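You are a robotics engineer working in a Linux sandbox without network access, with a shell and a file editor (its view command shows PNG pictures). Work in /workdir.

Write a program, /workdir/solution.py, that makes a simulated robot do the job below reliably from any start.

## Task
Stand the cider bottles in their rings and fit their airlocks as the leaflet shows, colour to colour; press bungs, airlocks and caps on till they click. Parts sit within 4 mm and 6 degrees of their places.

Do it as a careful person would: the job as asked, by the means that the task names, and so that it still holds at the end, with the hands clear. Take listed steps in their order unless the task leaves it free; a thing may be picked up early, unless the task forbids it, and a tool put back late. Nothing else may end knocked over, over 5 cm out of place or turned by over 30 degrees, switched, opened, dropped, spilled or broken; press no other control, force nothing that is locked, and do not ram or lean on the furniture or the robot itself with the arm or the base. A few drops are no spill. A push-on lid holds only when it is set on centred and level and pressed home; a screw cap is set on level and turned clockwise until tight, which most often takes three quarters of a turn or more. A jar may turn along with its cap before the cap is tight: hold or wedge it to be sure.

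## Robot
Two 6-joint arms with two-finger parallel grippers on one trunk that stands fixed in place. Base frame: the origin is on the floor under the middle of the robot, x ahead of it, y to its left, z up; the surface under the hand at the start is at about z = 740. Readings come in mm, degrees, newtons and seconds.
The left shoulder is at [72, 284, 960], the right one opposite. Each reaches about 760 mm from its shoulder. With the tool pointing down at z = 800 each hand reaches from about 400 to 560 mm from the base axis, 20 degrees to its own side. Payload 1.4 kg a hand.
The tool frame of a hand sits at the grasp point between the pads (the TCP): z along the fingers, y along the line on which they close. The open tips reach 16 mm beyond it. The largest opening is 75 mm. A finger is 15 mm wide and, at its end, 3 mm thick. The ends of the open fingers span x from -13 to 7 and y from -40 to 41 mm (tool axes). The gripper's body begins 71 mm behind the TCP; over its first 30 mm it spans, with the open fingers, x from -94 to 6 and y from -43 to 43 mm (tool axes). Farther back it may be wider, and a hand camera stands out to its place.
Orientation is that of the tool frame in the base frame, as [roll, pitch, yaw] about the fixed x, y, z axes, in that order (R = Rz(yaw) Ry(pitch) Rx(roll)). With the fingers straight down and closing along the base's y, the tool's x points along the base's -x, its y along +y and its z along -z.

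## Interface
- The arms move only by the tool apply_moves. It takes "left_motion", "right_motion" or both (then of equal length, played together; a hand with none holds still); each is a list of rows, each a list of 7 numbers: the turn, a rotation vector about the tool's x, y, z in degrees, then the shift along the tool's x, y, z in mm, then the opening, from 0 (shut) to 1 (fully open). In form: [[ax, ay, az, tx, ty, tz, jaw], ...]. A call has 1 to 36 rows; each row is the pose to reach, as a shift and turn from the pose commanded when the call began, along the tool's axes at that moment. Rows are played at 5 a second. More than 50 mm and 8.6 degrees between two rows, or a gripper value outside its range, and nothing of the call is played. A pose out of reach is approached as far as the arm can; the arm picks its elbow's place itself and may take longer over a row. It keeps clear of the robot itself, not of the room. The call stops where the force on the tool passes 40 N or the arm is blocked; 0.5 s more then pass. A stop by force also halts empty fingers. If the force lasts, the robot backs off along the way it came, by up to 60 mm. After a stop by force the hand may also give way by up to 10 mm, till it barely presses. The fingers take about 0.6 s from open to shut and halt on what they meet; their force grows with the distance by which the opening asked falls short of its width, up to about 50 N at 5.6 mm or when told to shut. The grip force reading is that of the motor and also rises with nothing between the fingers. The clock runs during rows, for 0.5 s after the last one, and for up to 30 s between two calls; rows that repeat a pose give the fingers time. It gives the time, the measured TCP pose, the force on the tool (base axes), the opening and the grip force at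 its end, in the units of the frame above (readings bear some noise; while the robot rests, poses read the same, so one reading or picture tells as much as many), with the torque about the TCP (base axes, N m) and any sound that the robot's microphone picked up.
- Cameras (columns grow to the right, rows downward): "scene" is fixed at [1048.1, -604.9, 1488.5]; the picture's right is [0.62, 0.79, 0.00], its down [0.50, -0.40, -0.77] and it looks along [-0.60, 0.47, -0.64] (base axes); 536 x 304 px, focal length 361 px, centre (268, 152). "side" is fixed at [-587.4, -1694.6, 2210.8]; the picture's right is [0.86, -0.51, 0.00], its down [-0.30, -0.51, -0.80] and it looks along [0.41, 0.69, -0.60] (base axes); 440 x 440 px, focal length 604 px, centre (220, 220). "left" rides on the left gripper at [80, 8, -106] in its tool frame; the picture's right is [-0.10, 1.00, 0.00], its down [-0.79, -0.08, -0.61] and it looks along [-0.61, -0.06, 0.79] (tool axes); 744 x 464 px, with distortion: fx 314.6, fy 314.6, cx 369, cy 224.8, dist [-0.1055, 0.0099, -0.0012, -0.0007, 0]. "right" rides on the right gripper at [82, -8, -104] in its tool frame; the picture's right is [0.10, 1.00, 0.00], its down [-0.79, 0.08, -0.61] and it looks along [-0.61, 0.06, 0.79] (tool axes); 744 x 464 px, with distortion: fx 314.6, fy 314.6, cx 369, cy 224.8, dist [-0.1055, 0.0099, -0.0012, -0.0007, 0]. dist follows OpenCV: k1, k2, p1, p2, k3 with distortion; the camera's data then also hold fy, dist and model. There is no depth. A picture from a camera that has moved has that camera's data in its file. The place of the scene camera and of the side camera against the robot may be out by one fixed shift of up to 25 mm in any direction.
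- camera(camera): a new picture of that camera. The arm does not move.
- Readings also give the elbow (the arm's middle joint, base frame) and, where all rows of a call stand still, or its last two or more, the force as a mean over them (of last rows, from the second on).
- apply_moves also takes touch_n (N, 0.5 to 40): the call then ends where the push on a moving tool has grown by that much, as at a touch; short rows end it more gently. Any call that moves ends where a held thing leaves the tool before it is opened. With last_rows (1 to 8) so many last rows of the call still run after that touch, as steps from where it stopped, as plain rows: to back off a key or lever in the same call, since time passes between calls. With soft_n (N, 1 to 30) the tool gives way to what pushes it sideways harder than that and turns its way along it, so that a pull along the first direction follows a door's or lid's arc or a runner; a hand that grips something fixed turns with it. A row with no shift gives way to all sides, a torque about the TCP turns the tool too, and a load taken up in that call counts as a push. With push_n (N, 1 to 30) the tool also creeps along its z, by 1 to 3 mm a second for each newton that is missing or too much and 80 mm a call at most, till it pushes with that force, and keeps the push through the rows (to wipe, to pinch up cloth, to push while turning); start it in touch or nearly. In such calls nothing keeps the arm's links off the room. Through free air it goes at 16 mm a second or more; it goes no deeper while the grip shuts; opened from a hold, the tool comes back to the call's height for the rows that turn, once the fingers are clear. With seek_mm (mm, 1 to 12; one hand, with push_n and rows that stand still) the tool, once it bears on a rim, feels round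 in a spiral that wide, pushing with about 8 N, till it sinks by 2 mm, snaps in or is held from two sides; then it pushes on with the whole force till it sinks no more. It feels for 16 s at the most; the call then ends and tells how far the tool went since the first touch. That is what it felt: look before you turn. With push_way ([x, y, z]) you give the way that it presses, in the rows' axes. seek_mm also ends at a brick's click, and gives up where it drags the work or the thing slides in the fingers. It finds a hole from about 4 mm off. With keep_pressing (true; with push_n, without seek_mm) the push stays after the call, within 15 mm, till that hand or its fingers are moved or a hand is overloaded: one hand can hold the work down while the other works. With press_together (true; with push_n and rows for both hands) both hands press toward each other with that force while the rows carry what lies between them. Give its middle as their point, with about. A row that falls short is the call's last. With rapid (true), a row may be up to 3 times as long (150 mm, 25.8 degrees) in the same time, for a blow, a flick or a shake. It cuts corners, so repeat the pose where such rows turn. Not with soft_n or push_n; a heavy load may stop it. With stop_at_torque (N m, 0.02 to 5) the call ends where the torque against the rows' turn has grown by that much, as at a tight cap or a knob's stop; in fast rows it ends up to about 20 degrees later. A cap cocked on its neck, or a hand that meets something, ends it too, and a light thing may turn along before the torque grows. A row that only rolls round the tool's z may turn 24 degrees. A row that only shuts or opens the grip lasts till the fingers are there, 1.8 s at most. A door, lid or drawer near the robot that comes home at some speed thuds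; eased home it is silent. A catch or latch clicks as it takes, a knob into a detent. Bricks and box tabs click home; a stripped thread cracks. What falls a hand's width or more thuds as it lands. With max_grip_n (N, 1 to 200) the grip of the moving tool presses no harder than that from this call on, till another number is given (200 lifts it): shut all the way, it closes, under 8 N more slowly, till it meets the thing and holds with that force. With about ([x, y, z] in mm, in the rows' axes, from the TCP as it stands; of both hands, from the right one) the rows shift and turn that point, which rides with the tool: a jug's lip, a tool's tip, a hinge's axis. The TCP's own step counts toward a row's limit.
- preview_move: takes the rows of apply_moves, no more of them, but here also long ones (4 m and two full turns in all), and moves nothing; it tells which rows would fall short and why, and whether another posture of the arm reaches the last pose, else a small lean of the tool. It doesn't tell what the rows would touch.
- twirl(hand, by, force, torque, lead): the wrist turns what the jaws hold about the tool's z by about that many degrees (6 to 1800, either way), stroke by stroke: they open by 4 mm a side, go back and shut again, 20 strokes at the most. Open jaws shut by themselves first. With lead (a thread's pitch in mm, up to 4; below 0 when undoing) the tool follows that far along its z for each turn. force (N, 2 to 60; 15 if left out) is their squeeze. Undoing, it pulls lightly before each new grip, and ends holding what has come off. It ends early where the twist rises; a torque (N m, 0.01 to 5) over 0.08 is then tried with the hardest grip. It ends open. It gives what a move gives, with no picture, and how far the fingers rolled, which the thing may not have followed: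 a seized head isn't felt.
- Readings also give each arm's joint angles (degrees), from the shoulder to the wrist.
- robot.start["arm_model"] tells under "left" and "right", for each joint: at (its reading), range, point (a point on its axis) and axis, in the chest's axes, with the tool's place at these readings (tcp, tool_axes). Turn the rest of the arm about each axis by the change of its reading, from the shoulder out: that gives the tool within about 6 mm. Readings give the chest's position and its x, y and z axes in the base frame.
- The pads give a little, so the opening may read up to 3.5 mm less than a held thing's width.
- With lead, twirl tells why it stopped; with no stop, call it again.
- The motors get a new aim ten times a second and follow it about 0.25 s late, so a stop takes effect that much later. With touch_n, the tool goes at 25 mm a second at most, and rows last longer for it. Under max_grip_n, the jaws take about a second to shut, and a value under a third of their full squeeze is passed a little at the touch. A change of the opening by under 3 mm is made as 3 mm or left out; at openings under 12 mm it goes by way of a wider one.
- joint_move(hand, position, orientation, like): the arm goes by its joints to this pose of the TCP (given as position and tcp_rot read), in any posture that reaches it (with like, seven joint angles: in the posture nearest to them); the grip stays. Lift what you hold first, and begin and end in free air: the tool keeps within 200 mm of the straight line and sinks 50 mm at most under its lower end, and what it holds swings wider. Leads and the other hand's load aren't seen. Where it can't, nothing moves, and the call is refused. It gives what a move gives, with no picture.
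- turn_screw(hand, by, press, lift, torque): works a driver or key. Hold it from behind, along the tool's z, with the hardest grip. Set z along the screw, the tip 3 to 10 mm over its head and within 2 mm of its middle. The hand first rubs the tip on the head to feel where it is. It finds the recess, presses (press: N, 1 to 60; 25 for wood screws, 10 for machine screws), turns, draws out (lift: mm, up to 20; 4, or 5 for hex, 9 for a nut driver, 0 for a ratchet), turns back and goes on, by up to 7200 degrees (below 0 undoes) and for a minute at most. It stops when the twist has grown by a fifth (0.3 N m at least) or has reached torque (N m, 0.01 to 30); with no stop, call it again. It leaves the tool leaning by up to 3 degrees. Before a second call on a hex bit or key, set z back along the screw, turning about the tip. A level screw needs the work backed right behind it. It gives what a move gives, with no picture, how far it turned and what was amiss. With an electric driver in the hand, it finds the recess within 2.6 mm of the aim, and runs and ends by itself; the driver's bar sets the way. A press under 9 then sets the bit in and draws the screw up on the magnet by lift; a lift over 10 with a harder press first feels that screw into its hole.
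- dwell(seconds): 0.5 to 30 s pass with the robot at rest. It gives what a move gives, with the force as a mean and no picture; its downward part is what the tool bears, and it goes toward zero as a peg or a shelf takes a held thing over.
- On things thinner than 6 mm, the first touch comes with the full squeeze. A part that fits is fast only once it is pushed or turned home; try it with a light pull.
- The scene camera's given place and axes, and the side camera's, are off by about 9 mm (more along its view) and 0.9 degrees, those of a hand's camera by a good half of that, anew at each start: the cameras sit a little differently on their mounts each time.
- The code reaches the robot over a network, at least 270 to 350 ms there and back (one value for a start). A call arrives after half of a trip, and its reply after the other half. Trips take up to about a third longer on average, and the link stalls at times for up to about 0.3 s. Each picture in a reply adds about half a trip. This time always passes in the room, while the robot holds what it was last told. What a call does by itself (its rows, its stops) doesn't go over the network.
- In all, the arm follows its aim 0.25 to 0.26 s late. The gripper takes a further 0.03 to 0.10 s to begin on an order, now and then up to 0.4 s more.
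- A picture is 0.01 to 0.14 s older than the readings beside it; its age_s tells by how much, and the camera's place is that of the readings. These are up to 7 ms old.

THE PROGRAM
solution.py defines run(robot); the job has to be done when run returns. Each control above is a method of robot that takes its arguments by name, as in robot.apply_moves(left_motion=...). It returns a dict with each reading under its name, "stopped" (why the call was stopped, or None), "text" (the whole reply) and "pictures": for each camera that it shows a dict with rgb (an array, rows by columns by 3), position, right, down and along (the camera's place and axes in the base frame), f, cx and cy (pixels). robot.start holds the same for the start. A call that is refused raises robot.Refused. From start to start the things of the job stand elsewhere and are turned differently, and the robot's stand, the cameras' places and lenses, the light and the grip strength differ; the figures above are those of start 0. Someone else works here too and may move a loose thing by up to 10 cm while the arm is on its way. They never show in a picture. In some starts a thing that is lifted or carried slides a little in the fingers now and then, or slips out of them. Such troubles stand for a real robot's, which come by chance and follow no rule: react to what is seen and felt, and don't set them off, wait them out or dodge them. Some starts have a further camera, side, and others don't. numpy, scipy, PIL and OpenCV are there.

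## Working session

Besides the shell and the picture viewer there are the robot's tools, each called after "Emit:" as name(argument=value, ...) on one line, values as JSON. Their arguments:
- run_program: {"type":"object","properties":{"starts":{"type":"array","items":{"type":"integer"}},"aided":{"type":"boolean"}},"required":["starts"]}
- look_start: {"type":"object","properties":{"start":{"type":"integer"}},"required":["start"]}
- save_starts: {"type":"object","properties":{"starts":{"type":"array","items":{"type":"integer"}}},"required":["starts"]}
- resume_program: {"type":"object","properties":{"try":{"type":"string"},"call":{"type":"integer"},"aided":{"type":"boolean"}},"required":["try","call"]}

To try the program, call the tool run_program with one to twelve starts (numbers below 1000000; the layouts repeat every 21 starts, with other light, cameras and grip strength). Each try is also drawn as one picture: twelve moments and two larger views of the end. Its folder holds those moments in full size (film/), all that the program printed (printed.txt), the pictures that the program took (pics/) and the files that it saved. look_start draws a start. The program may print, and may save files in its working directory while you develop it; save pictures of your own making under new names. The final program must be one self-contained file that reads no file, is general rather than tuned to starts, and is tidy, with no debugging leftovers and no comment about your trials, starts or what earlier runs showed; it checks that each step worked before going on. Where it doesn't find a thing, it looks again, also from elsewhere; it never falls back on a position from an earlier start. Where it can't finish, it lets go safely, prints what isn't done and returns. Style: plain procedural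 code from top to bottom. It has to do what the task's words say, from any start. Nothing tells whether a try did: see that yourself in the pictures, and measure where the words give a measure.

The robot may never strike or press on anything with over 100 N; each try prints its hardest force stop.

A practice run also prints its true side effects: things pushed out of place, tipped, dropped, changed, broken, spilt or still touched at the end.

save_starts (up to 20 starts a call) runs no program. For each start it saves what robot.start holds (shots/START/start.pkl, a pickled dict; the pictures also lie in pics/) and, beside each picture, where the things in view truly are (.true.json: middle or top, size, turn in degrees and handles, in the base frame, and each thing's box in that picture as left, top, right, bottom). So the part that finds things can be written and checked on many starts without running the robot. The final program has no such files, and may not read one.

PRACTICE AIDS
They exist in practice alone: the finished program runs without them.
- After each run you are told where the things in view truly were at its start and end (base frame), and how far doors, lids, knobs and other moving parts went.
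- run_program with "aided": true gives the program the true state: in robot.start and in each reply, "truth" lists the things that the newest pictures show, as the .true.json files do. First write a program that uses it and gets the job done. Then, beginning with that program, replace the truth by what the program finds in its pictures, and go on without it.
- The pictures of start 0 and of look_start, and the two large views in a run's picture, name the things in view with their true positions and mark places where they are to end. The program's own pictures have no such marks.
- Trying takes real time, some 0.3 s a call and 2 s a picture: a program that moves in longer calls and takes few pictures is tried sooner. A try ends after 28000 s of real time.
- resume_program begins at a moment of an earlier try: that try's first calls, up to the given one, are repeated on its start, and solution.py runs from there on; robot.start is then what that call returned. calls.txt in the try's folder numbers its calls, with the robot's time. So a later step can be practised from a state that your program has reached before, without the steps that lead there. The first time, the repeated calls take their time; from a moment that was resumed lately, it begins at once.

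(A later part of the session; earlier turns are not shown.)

```bash
cd /workdir && cat src/6_job.py
```

```text
# ---------------------------------------------------------------- taking and putting down

def pick(thing, grasp):
    """Take a thing up, checking by eye that it is still there and by touch that it is held."""
    arm = grasp.arm
    planned = goal = compose(ground_frame(thing.pose), grasp.tool)
    arm.jaw = grasp.width / 75
    travel(arm, (goal[0] + STANDOFF * way_back(goal[1], thing.kind), goal[1]))
    for back in (22, 0):
        loosen(thing, [1, 1, 0, 0, 0, 0])
        view = look(arm, thing)
        if not thing.seen and (back or outline(view, thing, thing.pose).share > 0.5):
            forget(thing)
            raise Setback("it is not where it was")
        goal = compose(ground_frame(thing.pose), grasp.tool)
        if norm(goal[0] - planned[0]) > 10 or norm(angles(goal[1].T @ planned[1])) > 10:
            raise Setback("it has moved")
        if room_at(arm, goal, grasp.width, thing) < -2:
            raise Setback("something is in the way")
        glide(arm, (goal[0] + back * way_back(goal[1], thing.kind), goal[1]))
    settle(arm, goal, 0.9, 4)
    miss = compose(invert(tool_pose(arm)), goal)[0]
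    if norm(miss) > 5:
        raise Setback("the fingers did not get round it")
    set_jaws(arm, 0, max_grip_n=HOLD[thing.kind][2])
    if not -8 < arm.width - grasp.girth < 5:
        set_jaws(arm, grasp.width)
        raise Setback("the fingers missed it")
    assume(thing, (grasp.held[0] + miss * [1, 0, 1], grasp.held[1]), [1, 0.7, 1, 1.5, 3, 1.5], arm)
    thing.squash = np.clip(1 - (arm.width + 1.5) / grasp.girth, 0, 0.15) * (thing.kind == "bung")
    arm.load, arm.burden, thing.seat = thing, BOTTLE_WEIGHT * (thing.kind == "bottle"), None
    glide(arm, (goal[0] + 35 * Z, goal[1]), 6)
    check_load(arm)


def lose_load(arm):
    """Note that the held part has gone: into its seat if it was right above it, else to somewhere below."""
    thing, seat = arm.load, seat_for(arm.load)
    if norm((foot_of(arm) - seat.pose[0])[:2]) < 10:
        set_on(thing, seat)
    else:
        forget(thing)
    arm.load, arm.burden, arm.trim = None, 0.0, np.zeros(6)


def check_load(arm):
    if arm.width < 6:
        lose_load(arm)
        raise Setback("it slipped from the fingers")
    loosen(arm.load, [0.3, 0.1, 0.3, 0.3, 0.7, 0.3])


def carrying(arm, foot, axis, R):
    """The tool pose, turned about as R, at which the held thing has this foot and axis."""
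    return holding(arm.load.pose, foot, aligning(R @ arm.load.pose[1][:, 2], axis) @ R)


def let_go(arm, sigma):
    """Open the fingers where the held thing is and draw back."""
    thing, (p, R) = arm.load, tool_pose(arm)
    assume(thing, compose((p, R), thing.pose), sigma)
    if arm.burden:
        arm.burden, arm.trim = 0.0, np.zeros(6)
        glide(arm, (p, R))
    arm.load = None
    set_jaws(arm, arm.width + 20)
    glide(arm, (p + 30 * way_back(R, thing.kind), R))


def foot_of(arm):
    return compose(tool_pose(arm), arm.load.pose)[0]


def put_down(arm, keep_clear=None):
    """Put the held thing on the table where it is easy to take again."""
    thing = arm.load
    look(arm, thing)
    (foot, attitude), rest, R = resting_place(arm, thing, next_base(thing), future(thing.kind, thing), keep_clear)
    travel(arm, carrying(arm, foot + 25 * Z, attitude[:, 2], R))
    check_load(arm)
    look(arm, thing)
    above = carrying(arm, foot + 6 * Z, attitude[:, 2], R)
    glide(arm, above)
    settle(arm, above, 1.5)
    glide(arm, carrying(arm, foot - 0.8 * Z, attitude[:, 2], R), 3)
    let_go(arm, [1] * 6)
    thing.laid_ready, spread = thing.kind != "bottle", 3 + between(attitude[:, 2], rest[1][:, 2]) / 6
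    assume(thing, rest, [spread, spread, 0.4, 0.3, 0.3, 0] if is_standing(rest) else [spread, spread, 1, 2, 2, 5])


def tow(thing, arm, pose, pull):
    """Drag a part closer with the shut fingertips resting on it."""
    (p, R), planned = pose, thing.pose[0]
    arm.jaw = 0.6
    travel(arm, (p + 45 * way_back(R), R))
    loosen(thing, [1, 1, 0, 0, 0, 0])
    look(arm, thing)
    if not thing.seen:
        forget(thing)
        raise Setback("it is not where it was")
    if norm(thing.pose[0] - planned) > 10:
        raise Setback("it has moved")
    p, arm.jaw = p + thing.pose[0] - planned, 0.0
    glide(arm, (p + 12 * Z, R))
    settle(arm, (p + 12 * Z, R), 2)
    way = [p + 4 * Z, p, p, p] + [p + pull * share for share in eased(14)] + [p + pull] * 2
    forces = np.r_[0, 0.3, 0.7, np.ones(len(way) - 3)] * TOWING_PUSH
    commands = [command_for(arm, (point, R)) for point in way]
    play(arm, [q + force * bearing(arm, q, point) for q, force, point in zip(commands, forces, way)])
    play(arm, [command_for(arm, (p + pull + Z * up, R)) for up in (0, 10, 25, 40)])
    set_jaws(arm, 45)
    assume(thing, moved(thing.pose, np.r_[pull, 0 * X]), [5, 5, 0.4, 0.3, 0.3, 0 if is_standing(thing.pose) else 10])
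    look(arm, thing)
    if not thing.seen:
        forget(thing)
    elif norm(thing.pose[0] - planned) < 15:
        raise Setback("it did not come along")


def relay(thing, keep_clear=None, depth=0):
    """Bring a thing to a handier place, first taking away what is in the way."""
    for planner in (any_grasp, towing):
        way = planner(thing, scene(thing))
        if way and planner is towing:
            return tow(thing, *way)
        if way:
            pick(thing, way)
            return put_down(way.arm, keep_clear)
        others = sorted((other for other in loose_things() if other is not thing and other.pose),
                        key=lambda other: norm(middle_of(other) - middle_of(thing)))[:7]
        if depth < 2 and planner(thing, scene(thing, *others)):
            for other in others[::-1]:
                rest = [kept for kept in others if kept is not other]
                if planner(thing, scene(thing, *rest)):
                    others = rest
            return relay(min(others, key=lambda other: any_grasp(other, scene(other)) is None), thing, depth + 1)
    raise Setback("no hand can get at it")


# ---------------------------------------------------------------- fitting

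# Where to try a seat's mouth, one after another: so far beyond and to the left of where it is seen.
DODGES = ((0, 0), (1.5, 0), (-1.5, 0), (3, 0), (-3, 0), (-0.8, 1.3), (-0.8, -1.3), (0.8, 1.3), (0.8, -1.3), (0, 0),
          (-3, 1.5), (-3, -1.5), (3, 1.5), (3, -1.5))
LEAD = {"bottle": 0, "bung": 0.7, "airlock": -0.7, "float": 1.6, "cap": -0.3}  # how much farther off a held part looks


def loose_things():
    return [thing for thing in world.things if thing.kind in STEPS and not thing.seat]


def seat_for(thing):
    """The ring or bottle on which a part belongs."""
    if thing.kind == "float":
        return next(the("bottle", colour) for colour in COLOURS if "float" not in the("bottle", colour).stack)
    return the("ring" if thing.kind == "bottle" else "bottle", thing.colour)


def next_base(thing):
    return the("ring", seat_for(thing).colour).pose[0]


def future(kind, thing):
    """The solids that a part of this kind may have to keep clear of when its turn comes."""
    solids = scene(*[other for other in world.things if other.kind in STEPS])
    for colour in COLOURS:
        stack = STEPS[:STEPS.index(kind) + (colour != seat_for(thing).colour)]
        solids += solids_of(the("bottle", colour), the("ring", colour).pose, stack) if stack else []
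    return solids


def set_on(thing, seat):
    thing.seat, lean = seat, LEAN[thing.kind]
    assume(thing, (on_axis(seat, SEAT[thing.kind]), np.eye(3)), [1.5, 1.5, 1, lean, lean, 0])


def check_seated(view, thing):
    """Make sure that a picture shows a part straight on its seat."""
    if not thing.seen and not find_askew(view, thing):
        forget(thing)
        raise Setback("it is not on its seat")
    if norm(thing.pose[0] - on_axis(thing.seat, SEAT[thing.kind])) > 6 or between(thing.pose[1][:, 2], Z) > 12:
        thing.seat = None
        raise Setback("it sits askew")


def seek(thing):
    """Look for a part: on its seat, if it was last seen there, and then on the table."""
    seat, kind, last_seen = seat_for(thing), thing.kind, thing.last_seen
    due = kind == "bottle" or seat.fitted and STEPS[len(seat.stack)] == kind != "float"
    if due and last_seen is not None and norm((last_seen - seat.pose[0])[:2]) < 60:
        thing.lost, spot = False, on_axis(seat, SEAT[kind] + LENGTH[kind] / 2)
        for swing in (0, 50):
            view = look_at(spot, heading(spot - nearest_arm(spot).base) + swing, seat)
            set_on(thing, seat)
            mark_hidden(view)
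            if find_askew(view, thing):
                return
            thing.pose = thing.seat = None
    search(thing)


def take_aim(arm, seat, R):
    """Hover over a seat till the picture shows the held part straight above it."""
    height = MOUTH[arm.load.kind] + HOVER
    for _ in range(3):
        over = carrying(arm, on_axis(seat, height), Z, R)
        if room_at(arm, over, arm.width) < 0:
            raise Setback("it lies badly in the fingers")
        glide(arm, over)
        check_load(arm)
        look(arm, arm.load, seat)
        if norm(carrying(arm, on_axis(seat, height), Z, R)[0] - over[0]) < 3:
            break
    if not arm.load.seen:
        raise Setback("the held part is not seen")


def dip(arm, mouth, R):
    """Lower the held part straight into a mouth, a little way."""
    close = carrying(arm, mouth + 4 * Z, Z, R)
    glide(arm, close, 5)
    settle(arm, close, 1.0 if arm.load.kind == "float" else 0.6, 5)
    play(arm, [command_for(arm, carrying(arm, mouth - Z * depth, Z, R)) for depth in (0.5, 5)])


def hook_on(arm, mouth, R):
    """Hook the near edge of the held cap over a rim, draw it up against the cup and swing it down."""
    ahead = level(heading(R[:, 1]) - 90)
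    steps = ((-4, 9, 1), (-4, 1.5, 1), (-1, 1.2, 1), (2, 1, 1), (2, 0, 0.7), (2, -1.5, 0.4), (1.5, -3, 0.1), (1, -5, 0))
    poses = [carrying(arm, mouth + forth * ahead + up * Z, Z - ahead * share * np.tan(np.radians(HOOK)), R)
             for forth, up, share in steps]
    glide(arm, poses[0], 5)
    glide(arm, poses[1], 4)
    settle(arm, poses[1], 0.8)
    play(arm, [command_for(arm, pose) for pose in poses[2:]])


def sink(arm, seat, R, dodge):
    """Lower a part that has entered its seat all the way; tells whether it went down, and straight."""
    thing, goal = arm.load, on_axis(seat, RELEASE[arm.load.kind])
    glide(arm, carrying(arm, goal - Z + dodge, Z, R), 3)
    if thing.kind != "float":
        loosen(thing, [1.5, 0.3, 1.5, 1, 4, 1])
        look(arm, thing, seat)
    foot, attitude = compose(tool_pose(arm), thing.pose)
    if (foot - goal)[2] < min((MOUTH[thing.kind] - RELEASE[thing.kind]) / 2, 5 if thing.kind == "float" else 9) and between(attitude[:, 2], Z) < 8:
        return True
    glide(arm, moved(tool_pose(arm), np.r_[12 * Z, 0 * X]), 4)
    return False


def insert(arm, seat):
    """Set the held part on its seat, aiming by eye and feeling round where it lands on the rim."""
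    thing = arm.load
    kind = thing.kind
    look(arm, thing)
    way = fitting(arm, kind, thing.pose, seat.pose[0], scene(), 2)
    if way is None:
        raise Setback("it lies badly in the fingers")
    R = way[1]
    ahead, left = level(heading(R[:, 1]) - np.array([90, 0]))
    travel(arm, carrying(arm, on_axis(seat, MOUTH[kind] + HOVER) - 30 * ahead, Z, R))
    check_load(arm)
    loosen(seat, [0.7, 0.7, 0, 0, 0, 0])
    view = look(arm, thing, seat)
    missed = not seat.seen and kind != "bottle" and outline(view, seat, seat.pose).share > 0.5
    for count, (forth, across) in enumerate(DODGES):
        take_aim(arm, seat, R)
        if count == 0 and missed and not seat.seen:
            raise Setback("its bottle is not seen")
        if room_at(arm, carrying(arm, on_axis(seat, RELEASE[kind]), Z, R), GIRTH[kind] + 20) < -3:
            raise Setback("it lies badly in the fingers")
        dodge = (forth * ahead + across * left) * (1.5 if kind in ("bottle", "float") else 1) + LEAD[kind] * ahead
        mouth = on_axis(seat, MOUTH[kind]) + dodge
        (hook_on if kind == "cap" and count % 4 != 3 else dip)(arm, mouth, R)
        if (mouth - foot_of(arm))[2] > (3.3 if kind == "float" else 2) and sink(arm, seat, R, dodge / 2):
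            let_go(arm, [1] * 6)
            return set_on(thing, seat)
        loosen(thing, [0.2, 0, 0.2, 0, 2, 0])
    raise Setback("it does not go in")


def push_until_click(arm, lever):
    """Push down ever harder at this point of the tool, holding it steady sideways, then ease off."""
    clicks, start, (p, R) = world.clicks, arm.command, arm.reading
    point = p + R @ lever
    J = jacobian(arm, read_joints(arm), point)
    push, steer = bearing(arm, read_joints(arm), point), np.zeros(6)
    for force in np.arange(3, 43, 3):
        play(arm, [start + push * (force - 1.5) + steer, start + push * force + steer])
        if world.clicks > clicks:
            break
        now = arm.reading
        drift = np.r_[(point - now[0] - now[1] @ lever) * [1, 1, 0], angles(R @ now[1].T) / 2]
        steer += 0.7 * np.linalg.lstsq(J, drift, rcond=None)[0]
    play(arm, [start + (arm.command - start) * share for share in np.linspace(0.9, 0, 8)])
    return world.clicks > clicks


def press(thing, handy):
    """Press a part that sits on its stack till it clicks."""
    kind, bottle = thing.kind, thing.seat
    arm, (p, R), width = pressing(kind, bottle.pose[0], scene(thing, bottle), handy)
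    offset = p - bottle.pose[0] - Z * SEAT[kind]
    arm.jaw = width / 75
    travel(arm, (p + Z * PRESS_GAP[kind], R))
    check_seated(look(arm, thing, bottle), thing)
    lean = aligning(Z, thing.pose[1][:, 2])
    goal = compose((thing.pose[0], lean), (offset + Z * 4 * (kind != "airlock"), R))
    glide(arm, goal, 6)
    settle(arm, goal, 1.0)
    if kind == "airlock":
        set_jaws(arm, 0, max_grip_n=35)
    glide(arm, (on_axis(bottle, SEAT[kind]) + offset, R), 2)
    clicked = push_until_click(arm, R.T @ (Z * PRESS[kind][0] - offset))
    if kind == "airlock":
        set_jaws(arm, width)
    glide(arm, (p + Z * PRESS_GAP[kind], R))
    loosen(bottle, [0.7, 0.7, 0, 0, 0, 0])
    if not clicked:
        raise Setback("no click")


def confirm(thing, arm):
    """Make sure that a part which has been set on its seat is home, and count it to its stack."""
    if thing.kind in PRESS:
        press(thing, arm)
    elif thing.kind == "bottle":
        check_seated(look(arm, thing), thing)
    else:
        cup = on_axis(thing.seat, MOUTH["float"])
        views = (look_at(cup, heading(cup - arm.base) + swing, thing.seat) for swing in (0, 50))
        if not any(thing.seat.seen and shows_float(view, thing.seat) for view in views):
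            forget(thing)
            raise Setback("it is not in its cup")
    if thing.kind != "bottle":
        thing.seat.stack.append(thing.kind)
        thing.pose = None
    thing.fitted = True


# ---------------------------------------------------------------- the job

def endangered():
    """A loose part that would be hard to get at once the bottles and their fittings stand in its way."""
    for thing in loose_things():
        if thing.pose and thing.failures < 4 and norm(thing.pose[0] - thing.safe_at) > 5:
            later = any_grasp(thing, future(thing.kind, thing))
            now = later and later.cost > 6 and any_grasp(thing, scene(thing))
            if not later or (now and now.cost < later.cost - 3):
                return thing
            thing.safe_at = thing.pose[0]


def advance(thing):
    """Take the next step with this part."""
    if thing.seat:
        return confirm(thing, min(world.arms, key=lambda arm: arm.parked))
    if not thing.pose:
        return seek(thing)
    seat, solids = seat_for(thing), scene(thing)
    grasp = first_open(thing, direct_grasps(thing, thing.pose, seat.pose[0], solids, solids), solids)
    if not grasp:
        return relay(thing)
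    fallen = is_fallen_bottle(thing, thing.pose)
    pick(thing, grasp)
    return put_down(grasp.arm) if fallen else insert(grasp.arm, seat)


def recover():
    """After a setback, note what has left the fingers and lift the working hand clear."""
    for arm in world.arms:
        if not arm.parked:
            if arm.load and arm.width < 6:
                lose_load(arm)
            if not arm.load and arm.jaw == 0:
                set_jaws(arm, arm.width + 20)
            p, R = tool_pose(arm)
            if arm.load or room_at(arm, (p, R), arm.width) < 15:
                glide(arm, (p + 30 * way_back(R), R))
            arm.trim = np.zeros(6)
            if norm(forward(arm, arm.command)[0] - forward(arm, command_for(arm, tool_pose(arm)))[0]) > 6:
                take_up_rest(arm)


def attempt(step, thing):
    """Do a step with a thing; a setback counts against that thing."""
    try:
        step(thing)
    except (Setback, world.robot.Refused) as setback:
        print(f"{thing.colour} {thing.kind}: {setback}")
        thing.failures += 1
        try:
            recover()
        except (Setback, world.robot.Refused) as setback:
            print(f"drawing back: {setback}")


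def next_part(kind):
    """The part of this kind to go on with: one that is under way or laid ready, else the one farthest off."""
    parts = [thing for thing in world.things if thing.kind == kind and not thing.fitted]
    return min(parts, default=None, key=lambda thing: (
        not thing.seat, thing.failures // 2, thing.pose is None, not thing.laid_ready,
        -min(norm((thing.pose[0] - arm.base)[:2]) for arm in world.arms) if thing.pose else 0))


def do_step(kind):
    """Fit all three parts of one kind; tells whether that worked."""
    for _ in range(80):
        thing = next_part(kind)
        if thing is None or thing.failures > 10:
            return thing is None
        held = [arm.load for arm in world.arms if arm.load]
        lost = [part for part in loose_things() if part.lost and not part.pose]
        unsure = [part for part in loose_things() if part.pose and not part.ends_known]
        if held:
            attempt(lambda part: put_down(part.holder), held[0])
        elif thing.seat:
            attempt(advance, thing)
        elif lost:
            attempt(seek, lost[0])
        elif unsure:
            attempt(inspect, unsure[0])
        elif risky := endangered():
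            attempt(relay, risky)
        else:
            attempt(advance, thing)
    return False


def run(robot):
    new_world(robot)
    try:
        survey()
        all(do_step(kind) for kind in STEPS)
        for arm in world.arms:
            if arm.load:
                attempt(lambda part: put_down(part.holder), arm.load)
            park(arm)
    except (Setback, robot.Refused) as setback:
        print(f"Stopped: {setback}")
    undone = [f"{thing.colour} {thing.kind}" for thing in world.things if thing.kind in STEPS and not thing.fitted]
    print("Not fitted: " + ", ".join(undone) if undone else "All three bottles are fitted.")
```

```bash
cd /workdir && cat src/2_see.py
```

```text
# ---------------------------------------------------------------- the filter

def new_world(robot):
    """Set up both arms and all things of the job, none of them found yet."""
    world.robot, world.clicks, world.leaflet, world.table = robot, 0, None, None
    world.arms = [Record(name=name, base=np.array([60, side * 300, 960.0]), side=side, slot=k * ERRORS,
                         errors=ERROR_MEAN.copy(), last_q=None, trim=np.zeros(6), jaw=1.0, load=None, burden=0.0,
                         parked=False)
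                  for k, (name, side) in enumerate((("left", 1), ("right", -1)))]
    names = [(kind, colour) for kind in ("ring", "bottle", "bung", "cap", "airlock") for colour in COLOURS]
    names += [("rack", "yellow")] + [("float", "white")] * 3
    world.things = [Record(kind=kind, colour=colour, slot=2 * ERRORS + 6 * k, pose=None, holder=None, squash=0.0,
                           stack=[kind], seat=None, fitted=False, failures=0, laid_ready=False, seen=None,
                           last_seen=None, lost=False, ends_known=True, safe_at=0 * X)
                    for k, (kind, colour) in enumerate(names)]
    world.cov = np.zeros((2 * ERRORS + 6 * len(names),) * 2)
    take_readings(robot.start)
    for arm in world.arms:
        root = np.eye(ERRORS)
        root[FOOT, OFFSET][:3] = -jacobian(arm, HOME, forward(arm, HOME)[0])[:3]
        own = slice(arm.slot, arm.slot + ERRORS)
        world.cov[own, own] = root * ERROR_SIGMA ** 2 @ root.T
        arm.command = read_joints(arm)
        arm.mount = compose(invert(arm.reading), given_pose(robot.start["pictures"][arm.name]))


def the(kind, colour):
    return next(t for t in world.things if t.kind == kind and t.colour == colour)


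def slots(thing):
    return slice(thing.slot, thing.slot + 6)


def assume(thing, pose, sigma, holder=None):
    """Forget what was known of a thing's pose and start from this one."""
    thing.pose, thing.holder = pose, holder
    world.cov[slots(thing), :] = world.cov[:, slots(thing)] = 0
    loosen(thing, sigma)


def loosen(thing, sigma):
    """Allow that a thing has shifted and turned: about the TCP if held, about its middle if it lies."""
    root = np.eye(6)
    if thing.holder or not is_standing(thing.pose):
        root[:3, 3:] = np.radians(np.cross(np.eye(3), thing.pose[0] - (0 if thing.holder else middle_of(thing))).T)
    world.cov[slots(thing), slots(thing)] += root * np.square(sigma, dtype=float) @ root.T


def let_play(arm, q):
    """Joint play is forgotten as the joints travel."""
    if arm.last_q is not None:
        keep = np.exp(-np.abs(q - arm.last_q).max() / 25 - 0.1)
        play = np.arange(ERRORS)[PLAY] + arm.slot
        arm.errors[PLAY] *= keep
        world.cov[play, :] *= keep
        world.cov[:, play] *= keep
        world.cov[play, play] += (1 - keep ** 2) * ERROR_SIGMA[PLAY] ** 2
    arm.last_q = q


def sensitivity(view, thing, pose):
    """How the thing's pose against the camera, and the edge bias, depend on the filter's state."""
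    A = np.zeros((11, len(world.cov)))
    own = A[:, view.arm.slot:view.arm.slot + ERRORS]
    R = view.tool[1]
    own[:3, MOUNT] = np.hstack([-R, -np.radians(np.cross(R.T, pose[0] - view.camera[0]).T)])
    own[3:6, MOUNT] = np.hstack([0 * R, -R])
    own[6, BIAS] = 1
    if thing.holder:
        A[:6, slots(thing)] = np.kron(np.eye(2), R)
    else:
        own[:6, OFFSET] = own[:6, PLAY] = -jacobian(view.arm, view.q, pose[0])
        own[:6, SAG] = own[:6, OFFSET] * weight_torques(view.arm, view.q)
        own[:6, FOOT] = -np.eye(6)
        own[:3, FOOT][:, 3:] = -np.radians(np.cross(np.eye(3), pose[0] - view.arm.base).T)
        A[:6, slots(thing)] = np.eye(6)
    return A


def correct(step):
    for arm in world.arms:
        arm.errors += step[arm.slot:arm.slot + ERRORS]
    for thing in world.things:
        if thing.pose:
            thing.pose = moved(thing.pose, step[slots(thing)])


def moved(pose, twist):
    return pose[0] + twist[:3], turn(twist[3:6]) @ pose[1]


def absorb(view, match):
    """Take a match into the filter."""
    gain = world.cov @ match.A.T
    correct(gain @ match.pull)
    world.cov -= gain @ match.weight @ gain.T
    world.cov = (world.cov + world.cov.T) / 2
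    place_camera(view)


# ---------------------------------------------------------------- pictures

FAR = 60000  # the distance noted at pixels that show no known thing


def take_readings(reply):
    for arm in world.arms:
        roll, pitch, yaw = reply[arm.name + "_tcp_rot"]
        arm.reading = np.array(reply[arm.name + "_position"], float), turn(Z * yaw) @ turn(Y * pitch) @ turn(X * roll)
        arm.width = reply[arm.name + "_gripper_width"]


def read_joints(arm):
    return inverse(arm, *arm.reading)


def given_pose(picture):
    u, _, vt = np.linalg.svd(np.array([picture["right"], picture["down"], picture["along"]], float).T)
    return np.array(picture["position"], float), u @ vt


def packed(field):
    """A field of values from -1 to 1 as bytes."""
    return np.clip(128.5 + 128 * field, 0, 255).astype(np.uint8)


def unpacked(values):
    return values.astype(np.float32) / 128 - 1


def make_view(arm, picture):
    """A picture with its camera and its colour fields; the camera's given place renews the arm's reading."""
    arm.reading = compose(given_pose(picture), invert(arm.mount))
    rgb = cv2.GaussianBlur(picture["rgb"].astype(np.float32), (0, 0), 0.6)
    view = Record(arm=arm, lens=dict(picture, rgb=None), rgb=np.rint(rgb).astype(np.uint8), q=read_joints(arm),
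                  width=arm.width)
    r, g, b = cv2.split(cv2.GaussianBlur(rgb, (0, 0), 0.6))
    scale = np.maximum(np.maximum(r, g), b) + 20
    tints = {"red": r - g - 1.2 * np.maximum(g - b, 0), "green": g - np.maximum(r, b),
             "blue": b - np.maximum(r, 0.5 * (r + g)), "yellow": g - b - np.maximum(r - g, 0)}
    view.tints = {colour: packed(tint / scale - np.median((tint / scale)[:200:4, ::4]))
                  for colour, tint in tints.items()}
    view.tints["dark"] = packed(1 - np.log(scale) / 3)
    place_camera(view)
    return view


def place_camera(view):
    view.tool = true_pose(view.arm, view.q)
    view.camera = compose(view.tool, moved(view.arm.mount, view.arm.errors[MOUNT]))


def project(view, points):
    local = (points - view.camera[0]) @ view.camera[1]
    depth = np.maximum(local[..., 2], 1)
    x, y = local[..., 0] / depth, local[..., 1] / depth
    k1, k2, p1, p2, k3 = view.lens["dist"]
    r2 = np.minimum(x * x + y * y, 4)
    gain = 1 + r2 * (k1 + r2 * (k2 + r2 * k3))
    u = x * gain + 2 * p1 * x * y + p2 * (r2 + 2 * x * x)
    v = y * gain + 2 * p2 * x * y + p1 * (r2 + 2 * y * y)
    return np.stack([view.lens["f"] * u + view.lens["cx"], view.lens["fy"] * v + view.lens["cy"]], -1)


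def cast(view, pixels, height):
    """The points at this height that these pixels show."""
    lens = view.lens
    K = np.array([[lens["f"], 0, lens["cx"]], [0, lens["fy"], lens["cy"]], [0, 0, 1]])
    flat = cv2.undistortPoints(np.reshape(pixels, (-1, 1, 2)).astype(float), K, np.array(lens["dist"], float))[:, 0]
    rays = np.c_[flat, np.ones(len(flat))] @ view.camera[1].T
    return view.camera[0] + rays * ((height - view.camera[0][2]) / np.minimum(rays[:, 2:], -1e-3))


def sample(image, pixels):
    grid = pixels.reshape(len(pixels), -1, 2).astype(np.float32)
    values = cv2.remap(image, grid, None, cv2.INTER_LINEAR, borderMode=cv2.BORDER_REPLICATE)
    return values.reshape(pixels.shape[:-1] + image.shape[2:]).astype(np.float32)


def lookup(mask, pixels):
    u, v = np.rint(pixels).astype(int).T
    return mask[np.clip(v, 0, mask.shape[0] - 1), np.clip(u, 0, mask.shape[1] - 1)]


def in_front(view, points):
    return ((points - view.camera[0]) @ view.camera[1][:, 2]).min() > 10


def rim(view, points):
    """Points every few pixels round a convex piece's silhouette, and the way the silhouette runs."""
    local = (points - view.camera[0]) @ view.camera[1]
    flat = (local[:, :2] / np.maximum(local[:, 2:], 10) * view.lens["f"]).astype(np.float32)
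    corners = cv2.convexHull(flat, returnPoints=False).ravel()
    corners = np.r_[corners, corners[0]]
    lengths = norm(np.diff(flat[corners], axis=0)) + 1e-6
    marks = np.r_[0, np.cumsum(lengths)]
    at = np.linspace(0, marks[-1], int(np.clip(marks[-1] / 3, 12, 90)), endpoint=False) + 1e-7
    k = np.searchsorted(marks, at) - 1
    runs = np.diff(points[corners], axis=0)[k]
    return points[corners][k] + runs * ((at - marks[k]) / lengths[k])[:, None], unit(runs)


def paint(mask, view, points, value):
    cv2.fillPoly(mask, [np.clip(project(view, points) * 8, -3e4, 3e4).astype(np.int32)], value, shift=3)


def pose_in(view, thing):
    return compose(view.tool, thing.pose) if thing.holder else thing.pose


def pieces_of(thing, pose):
    """The convex pieces of a thing and of what is fitted to it; a held one is squashed between the jaws."""
    parts = [(kind, SEAT[kind] if k else 0) for k, kind in enumerate(thing.stack) if k == 0 or kind != "float"]
    R = pose[1] @ (np.eye(3) - thing.squash * np.outer(*thing.pose[1][[1, 1]])) if thing.holder else pose[1]
    return [(pose[0] + (points + Z * height) @ R.T, coloured)
            for kind, height in parts for points, coloured in PIECES[kind]]


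def paint_thing(mask, view, thing):
    for points, _ in pieces_of(thing, pose_in(view, thing)):
        paint(mask, view, rim(view, points)[0], 1)


def mark_hidden(view):
    """Note what the palm hides, what the whole hand hides, and the foremost thing and colour at each pixel."""
    mask = np.ones(view.rgb.shape[:2], np.uint8)
    mask[1:-1, 1:-1] = 0
    grow = np.ones((9, 9), np.uint8)
    paint(mask, view, rim(view, view.tool[0] + PALM @ view.tool[1].T)[0], 1)
    view.behind_palm = cv2.dilate(mask, grow)
    for side in (1, -1):
        paint(mask, view, rim(view, view.tool[0] + finger(FINGER_BODY, view.width, side) @ view.tool[1].T)[0], 1)
    if view.arm.load:
        paint_thing(mask, view, view.arm.load)
    view.behind_hand = cv2.dilate(mask, grow)
    view.nearest, view.owner, view.hue = np.full(mask.shape, FAR, np.uint16), np.zeros_like(mask), np.zeros_like(mask)
    pieces = [(FAR if thing.kind == "ring" else norm(points.mean(0) - view.camera[0]), points, coloured, thing)
              for thing in world.things if thing.pose and not thing.holder
              for points, coloured in pieces_of(thing, thing.pose)]
    for distance, points, coloured, thing in sorted(pieces, key=lambda piece: -piece[0]):
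        if in_front(view, points):
            points = rim(view, points)[0]
            paint(view.nearest, view, points, distance)
            paint(view.owner, view, points, thing.slot)
            paint(view.hue, view, points, coloured * HUES.index(thing.colour))
    for thing in world.things:
        if thing.pose and thing.kind in ("ring", "rack") and view.camera[0][2] < TABLE + 250:
            mark_top(view, thing)


def mark_top(view, thing):
    """Note how far off the top of a low, wide thing is at each pixel: it hides what lies beyond."""
    points = pieces_of(thing, thing.pose)[-1][0]
    top = points[points[:, 2] > points[:, 2].max() - 5]
    top = np.linspace(top, np.roll(top, 1, 0), 12).reshape(-1, 3) if thing.kind == "rack" else top
    top = top[(top - view.camera[0]) @ view.camera[1][:, 2] > 10]
    if len(top) > 3:
        region = np.zeros_like(view.owner)
        paint(region, view, rim(view, top)[0], 1)
        rows, columns = np.nonzero(cv2.dilate(region, np.ones((5, 5)))[::2, ::2])
        if len(rows):
            depth = np.full(region[::2, ::2].shape, FAR, np.float32)
            depth[rows, columns] = norm(cast(view, 2 * np.c_[columns, rows], top[:, 2].mean()) - view.camera[0])
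            depth = cv2.resize(depth, region.shape[::-1], interpolation=cv2.INTER_NEAREST) + 4
            front = depth < view.nearest
            view.nearest[front], view.owner[front] = depth[front], thing.slot


def normals_at(view, points, runs):
    pixels = project(view, points)
    tangents = unit(project(view, points + 0.05 * runs) - pixels)
    return pixels, np.c_[tangents[:, 1], -tangents[:, 0]]


def outline(view, thing, pose, glare=False):
    """The visible border of a thing's colour: points, pixels, outward normals, share in view, and a mask."""
    if thing.kind == "fingers":
        at = np.r_[np.linspace(0.2, 0.9, 8), 1.4, 1.6, 2.5, 2.5, np.linspace(3.15, 3.85, 8), np.linspace(4.2, 4.8, 6)]
        k = at.astype(int)
        runs = np.diff(FINGER_EDGE, axis=0)[k]
        edge = FINGER_EDGE[k] + runs * (at - k)[:, None]
        points = pose[0] + np.vstack([finger(edge, view.width, side) for side in (1, -1)]) @ pose[1].T
        runs = np.vstack([runs, runs * [-1, 1, -1]]) @ pose[1].T
        return Record(points=points, share=1.0, **dict(zip(("pixels", "normals"), normals_at(view, points, runs))))
    pieces = sorted(pieces_of(thing, pose), key=lambda piece: -norm(piece[0].mean(0) - view.camera[0]))
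    if glare:
        pieces.append((pieces_of(thing, pose)[-1][0][-36:], False))
    ids, rims = np.zeros(view.rgb.shape[:2], np.uint8), []
    for k, (points, coloured) in enumerate(pieces, 1):
        points, runs = rim(view, points)
        paint(ids, view, points, k)
        rims.append((points, runs, np.full(len(points), k)))
    points, runs, own = map(np.concatenate, zip(*rims))
    pixels, normals = normals_at(view, points, runs)
    coloured = np.array([False] + [piece[1] for piece in pieces])
    inside, outside = lookup(ids, pixels - 1.5 * normals), lookup(ids, pixels + 2 * normals)
    border = (inside == own) & (outside < own) & (coloured[own] != coloured[outside])
    shown = border & (lookup(view.behind_palm if thing.holder else view.behind_hand, pixels) == 0)
    covered = lookup(view.nearest, pixels) < norm(points - view.camera[0]) + 3
    shown &= ~covered | (lookup(view.owner, pixels) == thing.slot)
    normals[~coloured[own]] *= -1
    beside = pixels + 2.5 * normals
    shown &= (lookup(view.hue, beside) != HUES.index(thing.colour)) | (lookup(view.owner, beside) == thing.slot)
    return Record(points=points[shown], pixels=pixels[shown], normals=normals[shown],
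                  share=shown.sum() / max(border.sum(), len(own) * 0.25), ids=ids, coloured=coloured)


def contrast(view, colour, inner, outer):
    """0 to 1: how much these pairs of pixels look like the inside and the outside of a thing."""
    if colour == "white":
        a, b = sample(view.rgb, inner), sample(view.rgb, outer)
        pale = np.clip((a.min(-1) / (a.max(-1) + 1) - 0.5) * 10, 0, 1)
        return pale * np.clip((norm(a - b) / (norm(b) + 60) - 0.015) / 0.06, 0, 1)
    a, b = (unpacked(sample(view.tints[colour], pixels)) for pixels in (inner, outer))
    step = (a - b) / (0.15 + 0.3 * np.maximum(b, 0))
    return np.clip(step * (2 if colour == "yellow" else 1), 0, 1)


def best_shift(view, colour, line, reach):
    """The shift of an outline, within so many pixels, that lays it best on edges of this colour."""
    steps = np.linspace(-reach, reach, 2 * int(min(reach / 1.5, 20) + 1) + 1)
    shifts = np.stack(np.meshgrid(steps, steps), -1).reshape(-1, 2)
    every = len(line.pixels) // 50 + 1
    pixels, normals = line.pixels[::every] + shifts[:, None], line.normals[::every] * max(2, reach / 15)
    scores = contrast(view, colour, pixels - normals, pixels + normals).mean(1) - 0.03 * norm(shifts) / reach
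    return shifts[scores.argmax()], scores.max()


def edge_offsets(view, colour, line, span):
    """For each outline point, how far along its normal the edge lies, and whether there is one."""
    at = np.arange(-span - 2, span + 2.01, 0.5)
    pixels = line.pixels[:, None] + at[:, None] * line.normals[:, None]
    rgb = sample(view.rgb, pixels)
    gate = contrast(view, colour, pixels[:, :-8], pixels[:, 8:])
    strength = gate * norm(rgb[:, 2:-6] - rgb[:, 6:-2]) / (1 + (at[4:-4] / span) ** 2)
    k, rows = strength.argmax(1), np.arange(len(rgb))
    window = rgb[rows[:, None], k[:, None] + np.arange(9)]
    slope = np.maximum((np.diff(window, axis=1) * (window[:, -1] - window[:, 0])[:, None]).sum(-1), 0) ** 2 + 1e-6
    offsets = at[k + 4] + (slope * np.arange(-1.75, 2, 0.5)).sum(1) / slope.sum(1)
    return offsets, (gate[rows, k] > 0.45) & (np.abs(offsets) < span)


def fit(view, thing, reach=None):
    """Match a thing to a picture; seen at a glancing angle, the top of a bung or cap may be white with glare."""
    match, pose = fit_outline(view, thing, reach), pose_in(view, thing)
    if thing.kind in ("bung", "cap") and not (match and match.score > 0.9):
        if 0 < pose[1][:, 2] @ unit(view.camera[0] - compose(pose, (Z * LENGTH[thing.kind], np.eye(3)))[0]) < 0.55:
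            matches = filter(None, (match, fit_outline(view, thing, reach, glare=True)))
            return max(matches, key=lambda m: m.score, default=None)
    return match


def fit_outline(view, thing, reach, glare=False):
    """Fit a thing's outline to the picture, starting from and held by what the filter knows.

    The unknowns are its shift and turn, the edge bias, this outline's own shift and bias, and its squash.
    """
    start = pose_in(view, thing)
    line = outline(view, thing, start, glare)
    if len(line.points) < 10 or line.share < 0.25:
        return None
    A = sensitivity(view, thing, start)
    scale = view.lens["f"] / norm(line.points.mean(0) - view.camera[0])
    give = 0.3 * thing.squash if thing.holder else 0
    own = np.array([0.25, 0.25, 0.2 + 0.12 * scale]) + scale * {"ring": 1.0, "rack": 0.5}.get(thing.kind, 0)
    prior = A @ world.cov @ A.T + np.diag(np.r_[np.zeros(7), own, give] ** 2)
    bias, jaws = view.arm.errors[BIAS], view.tool[1][:, 1]
    twist, pose = np.zeros(11), start
    for span in (None, 4, 2.5, 2):
        slope = np.stack([((project(view, line.points + 0.05 * axis) - line.pixels) * line.normals).sum(1) / 0.05
                          for axis in (X, Y, Z)], 1)
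        ones, spokes = np.ones(len(slope)), line.points - pose[0]
        J = np.c_[slope, np.radians(np.cross(spokes, slope)), ones, line.normals, ones, (spokes @ jaws) * (slope @ jaws)]
        if span is None:
            reach = reach or np.clip(3.5 * np.sqrt(np.percentile(((J @ prior) * J).sum(1), 80)), 3, 70)
            shift, quality = best_shift(view, thing.colour, line, reach)
            if quality < 0.3:
                return None
            misses, weights = line.normals @ shift, ones / 4
        else:
            offsets, found = edge_offsets(view, thing.colour, line, span + (span == 4) * min(reach / 8, 3))
            misses = offsets - bias - J[:, 6:] @ twist[6:]
            weights = found / 0.25 * min(1, 60 / len(ones))
        target, trust = misses + J @ twist, weights
        for _ in range(4):
            info = J.T @ (J * trust[:, None])
            ease = np.linalg.inv(np.eye(11) + info @ prior)
            pull = ease @ (J.T @ (trust * target))
            misses = target - J @ prior @ pull
            trust = weights / (1 + (misses / ((span or 4) * 0.3)) ** 2)
        twist = prior @ pull
        pose = moved(start, twist)
        if span != 2:
            line = outline(view, thing, pose, glare)
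            if len(line.points) < 10:
                return None
    good = found & (np.abs(misses) < 0.7 + 0.2 * scale)
    return Record(score=good.mean(), count=good.sum(), surprise=np.sqrt(max(pull @ twist, 0)), pose=pose, line=line,
                  A=A, pull=pull, weight=ease @ info, misses=misses, found=found)


def in_plain_view(view, thing, pose):
    """A mask of the pixels at which neither the hand nor a nearer thing would hide this thing."""
    free = (view.behind_palm if thing.holder else view.behind_hand) == 0
    return free & ((view.nearest > norm(pose[0] - view.camera[0])) | (view.owner == thing.slot))


def looks_right(view, thing, match):
    """Whether a fitted outline is filled as this kind of thing would be."""
    if thing.colour != "white":
        floor, least, most = {"ring": (0.25, 0.15, 0.92), "bottle": (0.08, 0.55, 1)}.get(thing.kind, (0.08, 0.7, 1))
        region = match.line.coloured[match.line.ids] & in_plain_view(view, thing, match.pose)
        inside = unpacked(view.tints[thing.colour][region])
        if not len(inside) or not least <= (inside > floor).mean() <= most:
            return False
    return thing.holder is not None or ends_agree(view, thing, match.pose) >= 0


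def ends_agree(view, thing, pose):
    """1 if a picture shows a thing's ends as they would be in this pose, -1 if it shows them otherwise, else 0."""
    kind, (p, R) = thing.kind, pose
    if is_fallen_bottle(thing, pose):
        return cider_agrees(view, thing, pose)
    for end, sign in ((LENGTH[kind], 1), (0, -1)) if kind in ("bung", "cap", "float") else ():
        radius = 9.8 if kind == "float" else 11.5 if end else 8.5
        pixels = project(view, p + (Z * end + np.vstack([0 * X, lathe((0, radius))])) @ R.T)
        facing = sign * R[:, 2] @ unit(view.camera[0] - p - end * R[:, 2]) > 0.4
        if facing and lookup(in_plain_view(view, thing, pose), pixels)[0]:
            light = sample(view.rgb, pixels).sum(1)
            hole = light[0] < (0.66 * np.percentile(light[1:], 70) if kind == "float" else 0.82 * np.median(light[1:]))
            hole |= kind == "bung" and unpacked(lookup(view.tints[thing.colour], pixels))[0] < 0.08
            return 1 if hole == (kind == "bung" or kind == "float" and not end) else -1
    return 0


def cider_agrees(view, bottle, pose):
    """The same for a lying bottle: the cider shows further beyond the label at its foot than at its shoulder."""
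    p, axis = pose[0], pose[1][:, 2]
    sight = unit(p + 55 * axis - view.camera[0])
    frame = np.array([unit(np.cross(axis, sight)), -sight, axis])
    pixels = [project(view, p + block((-24, -20, 20, 24), (0,), heights) @ frame)
              for heights in ((5, 8, 11), (105, 102, 99))]
    if abs(sight @ axis) > 0.3 or not lookup(in_plain_view(view, bottle, pose), np.vstack(pixels)).all():
        return 0
    red, _, blue = sample(view.rgb, np.array(pixels)).T
    foot, shoulder = np.median((red - blue) / (red + 20), axis=0)
    return -1 if shoulder > foot + 0.1 or foot < 0.3 else int(foot > shoulder + 0.1)


def calibrate_on_fingers(arm, views):
    """Find where the camera sits on the hand from the outline of the open fingers."""
    picture = dict(views[-1].lens, rgb=sum(view.rgb / np.float32(len(views)) for view in views))
    view = make_view(Record(**vars(arm)), picture)
    view.width = np.mean([view.width for view in views])
    fingers = Record(kind="fingers", colour="dark", pose=(0 * X, np.eye(3)), holder=arm, squash=0.0,
                     slot=len(world.cov) - 6)
    for _ in range(2):
        match = fit(view, fingers, 45)
        if match:
            absorb(view, match)
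```

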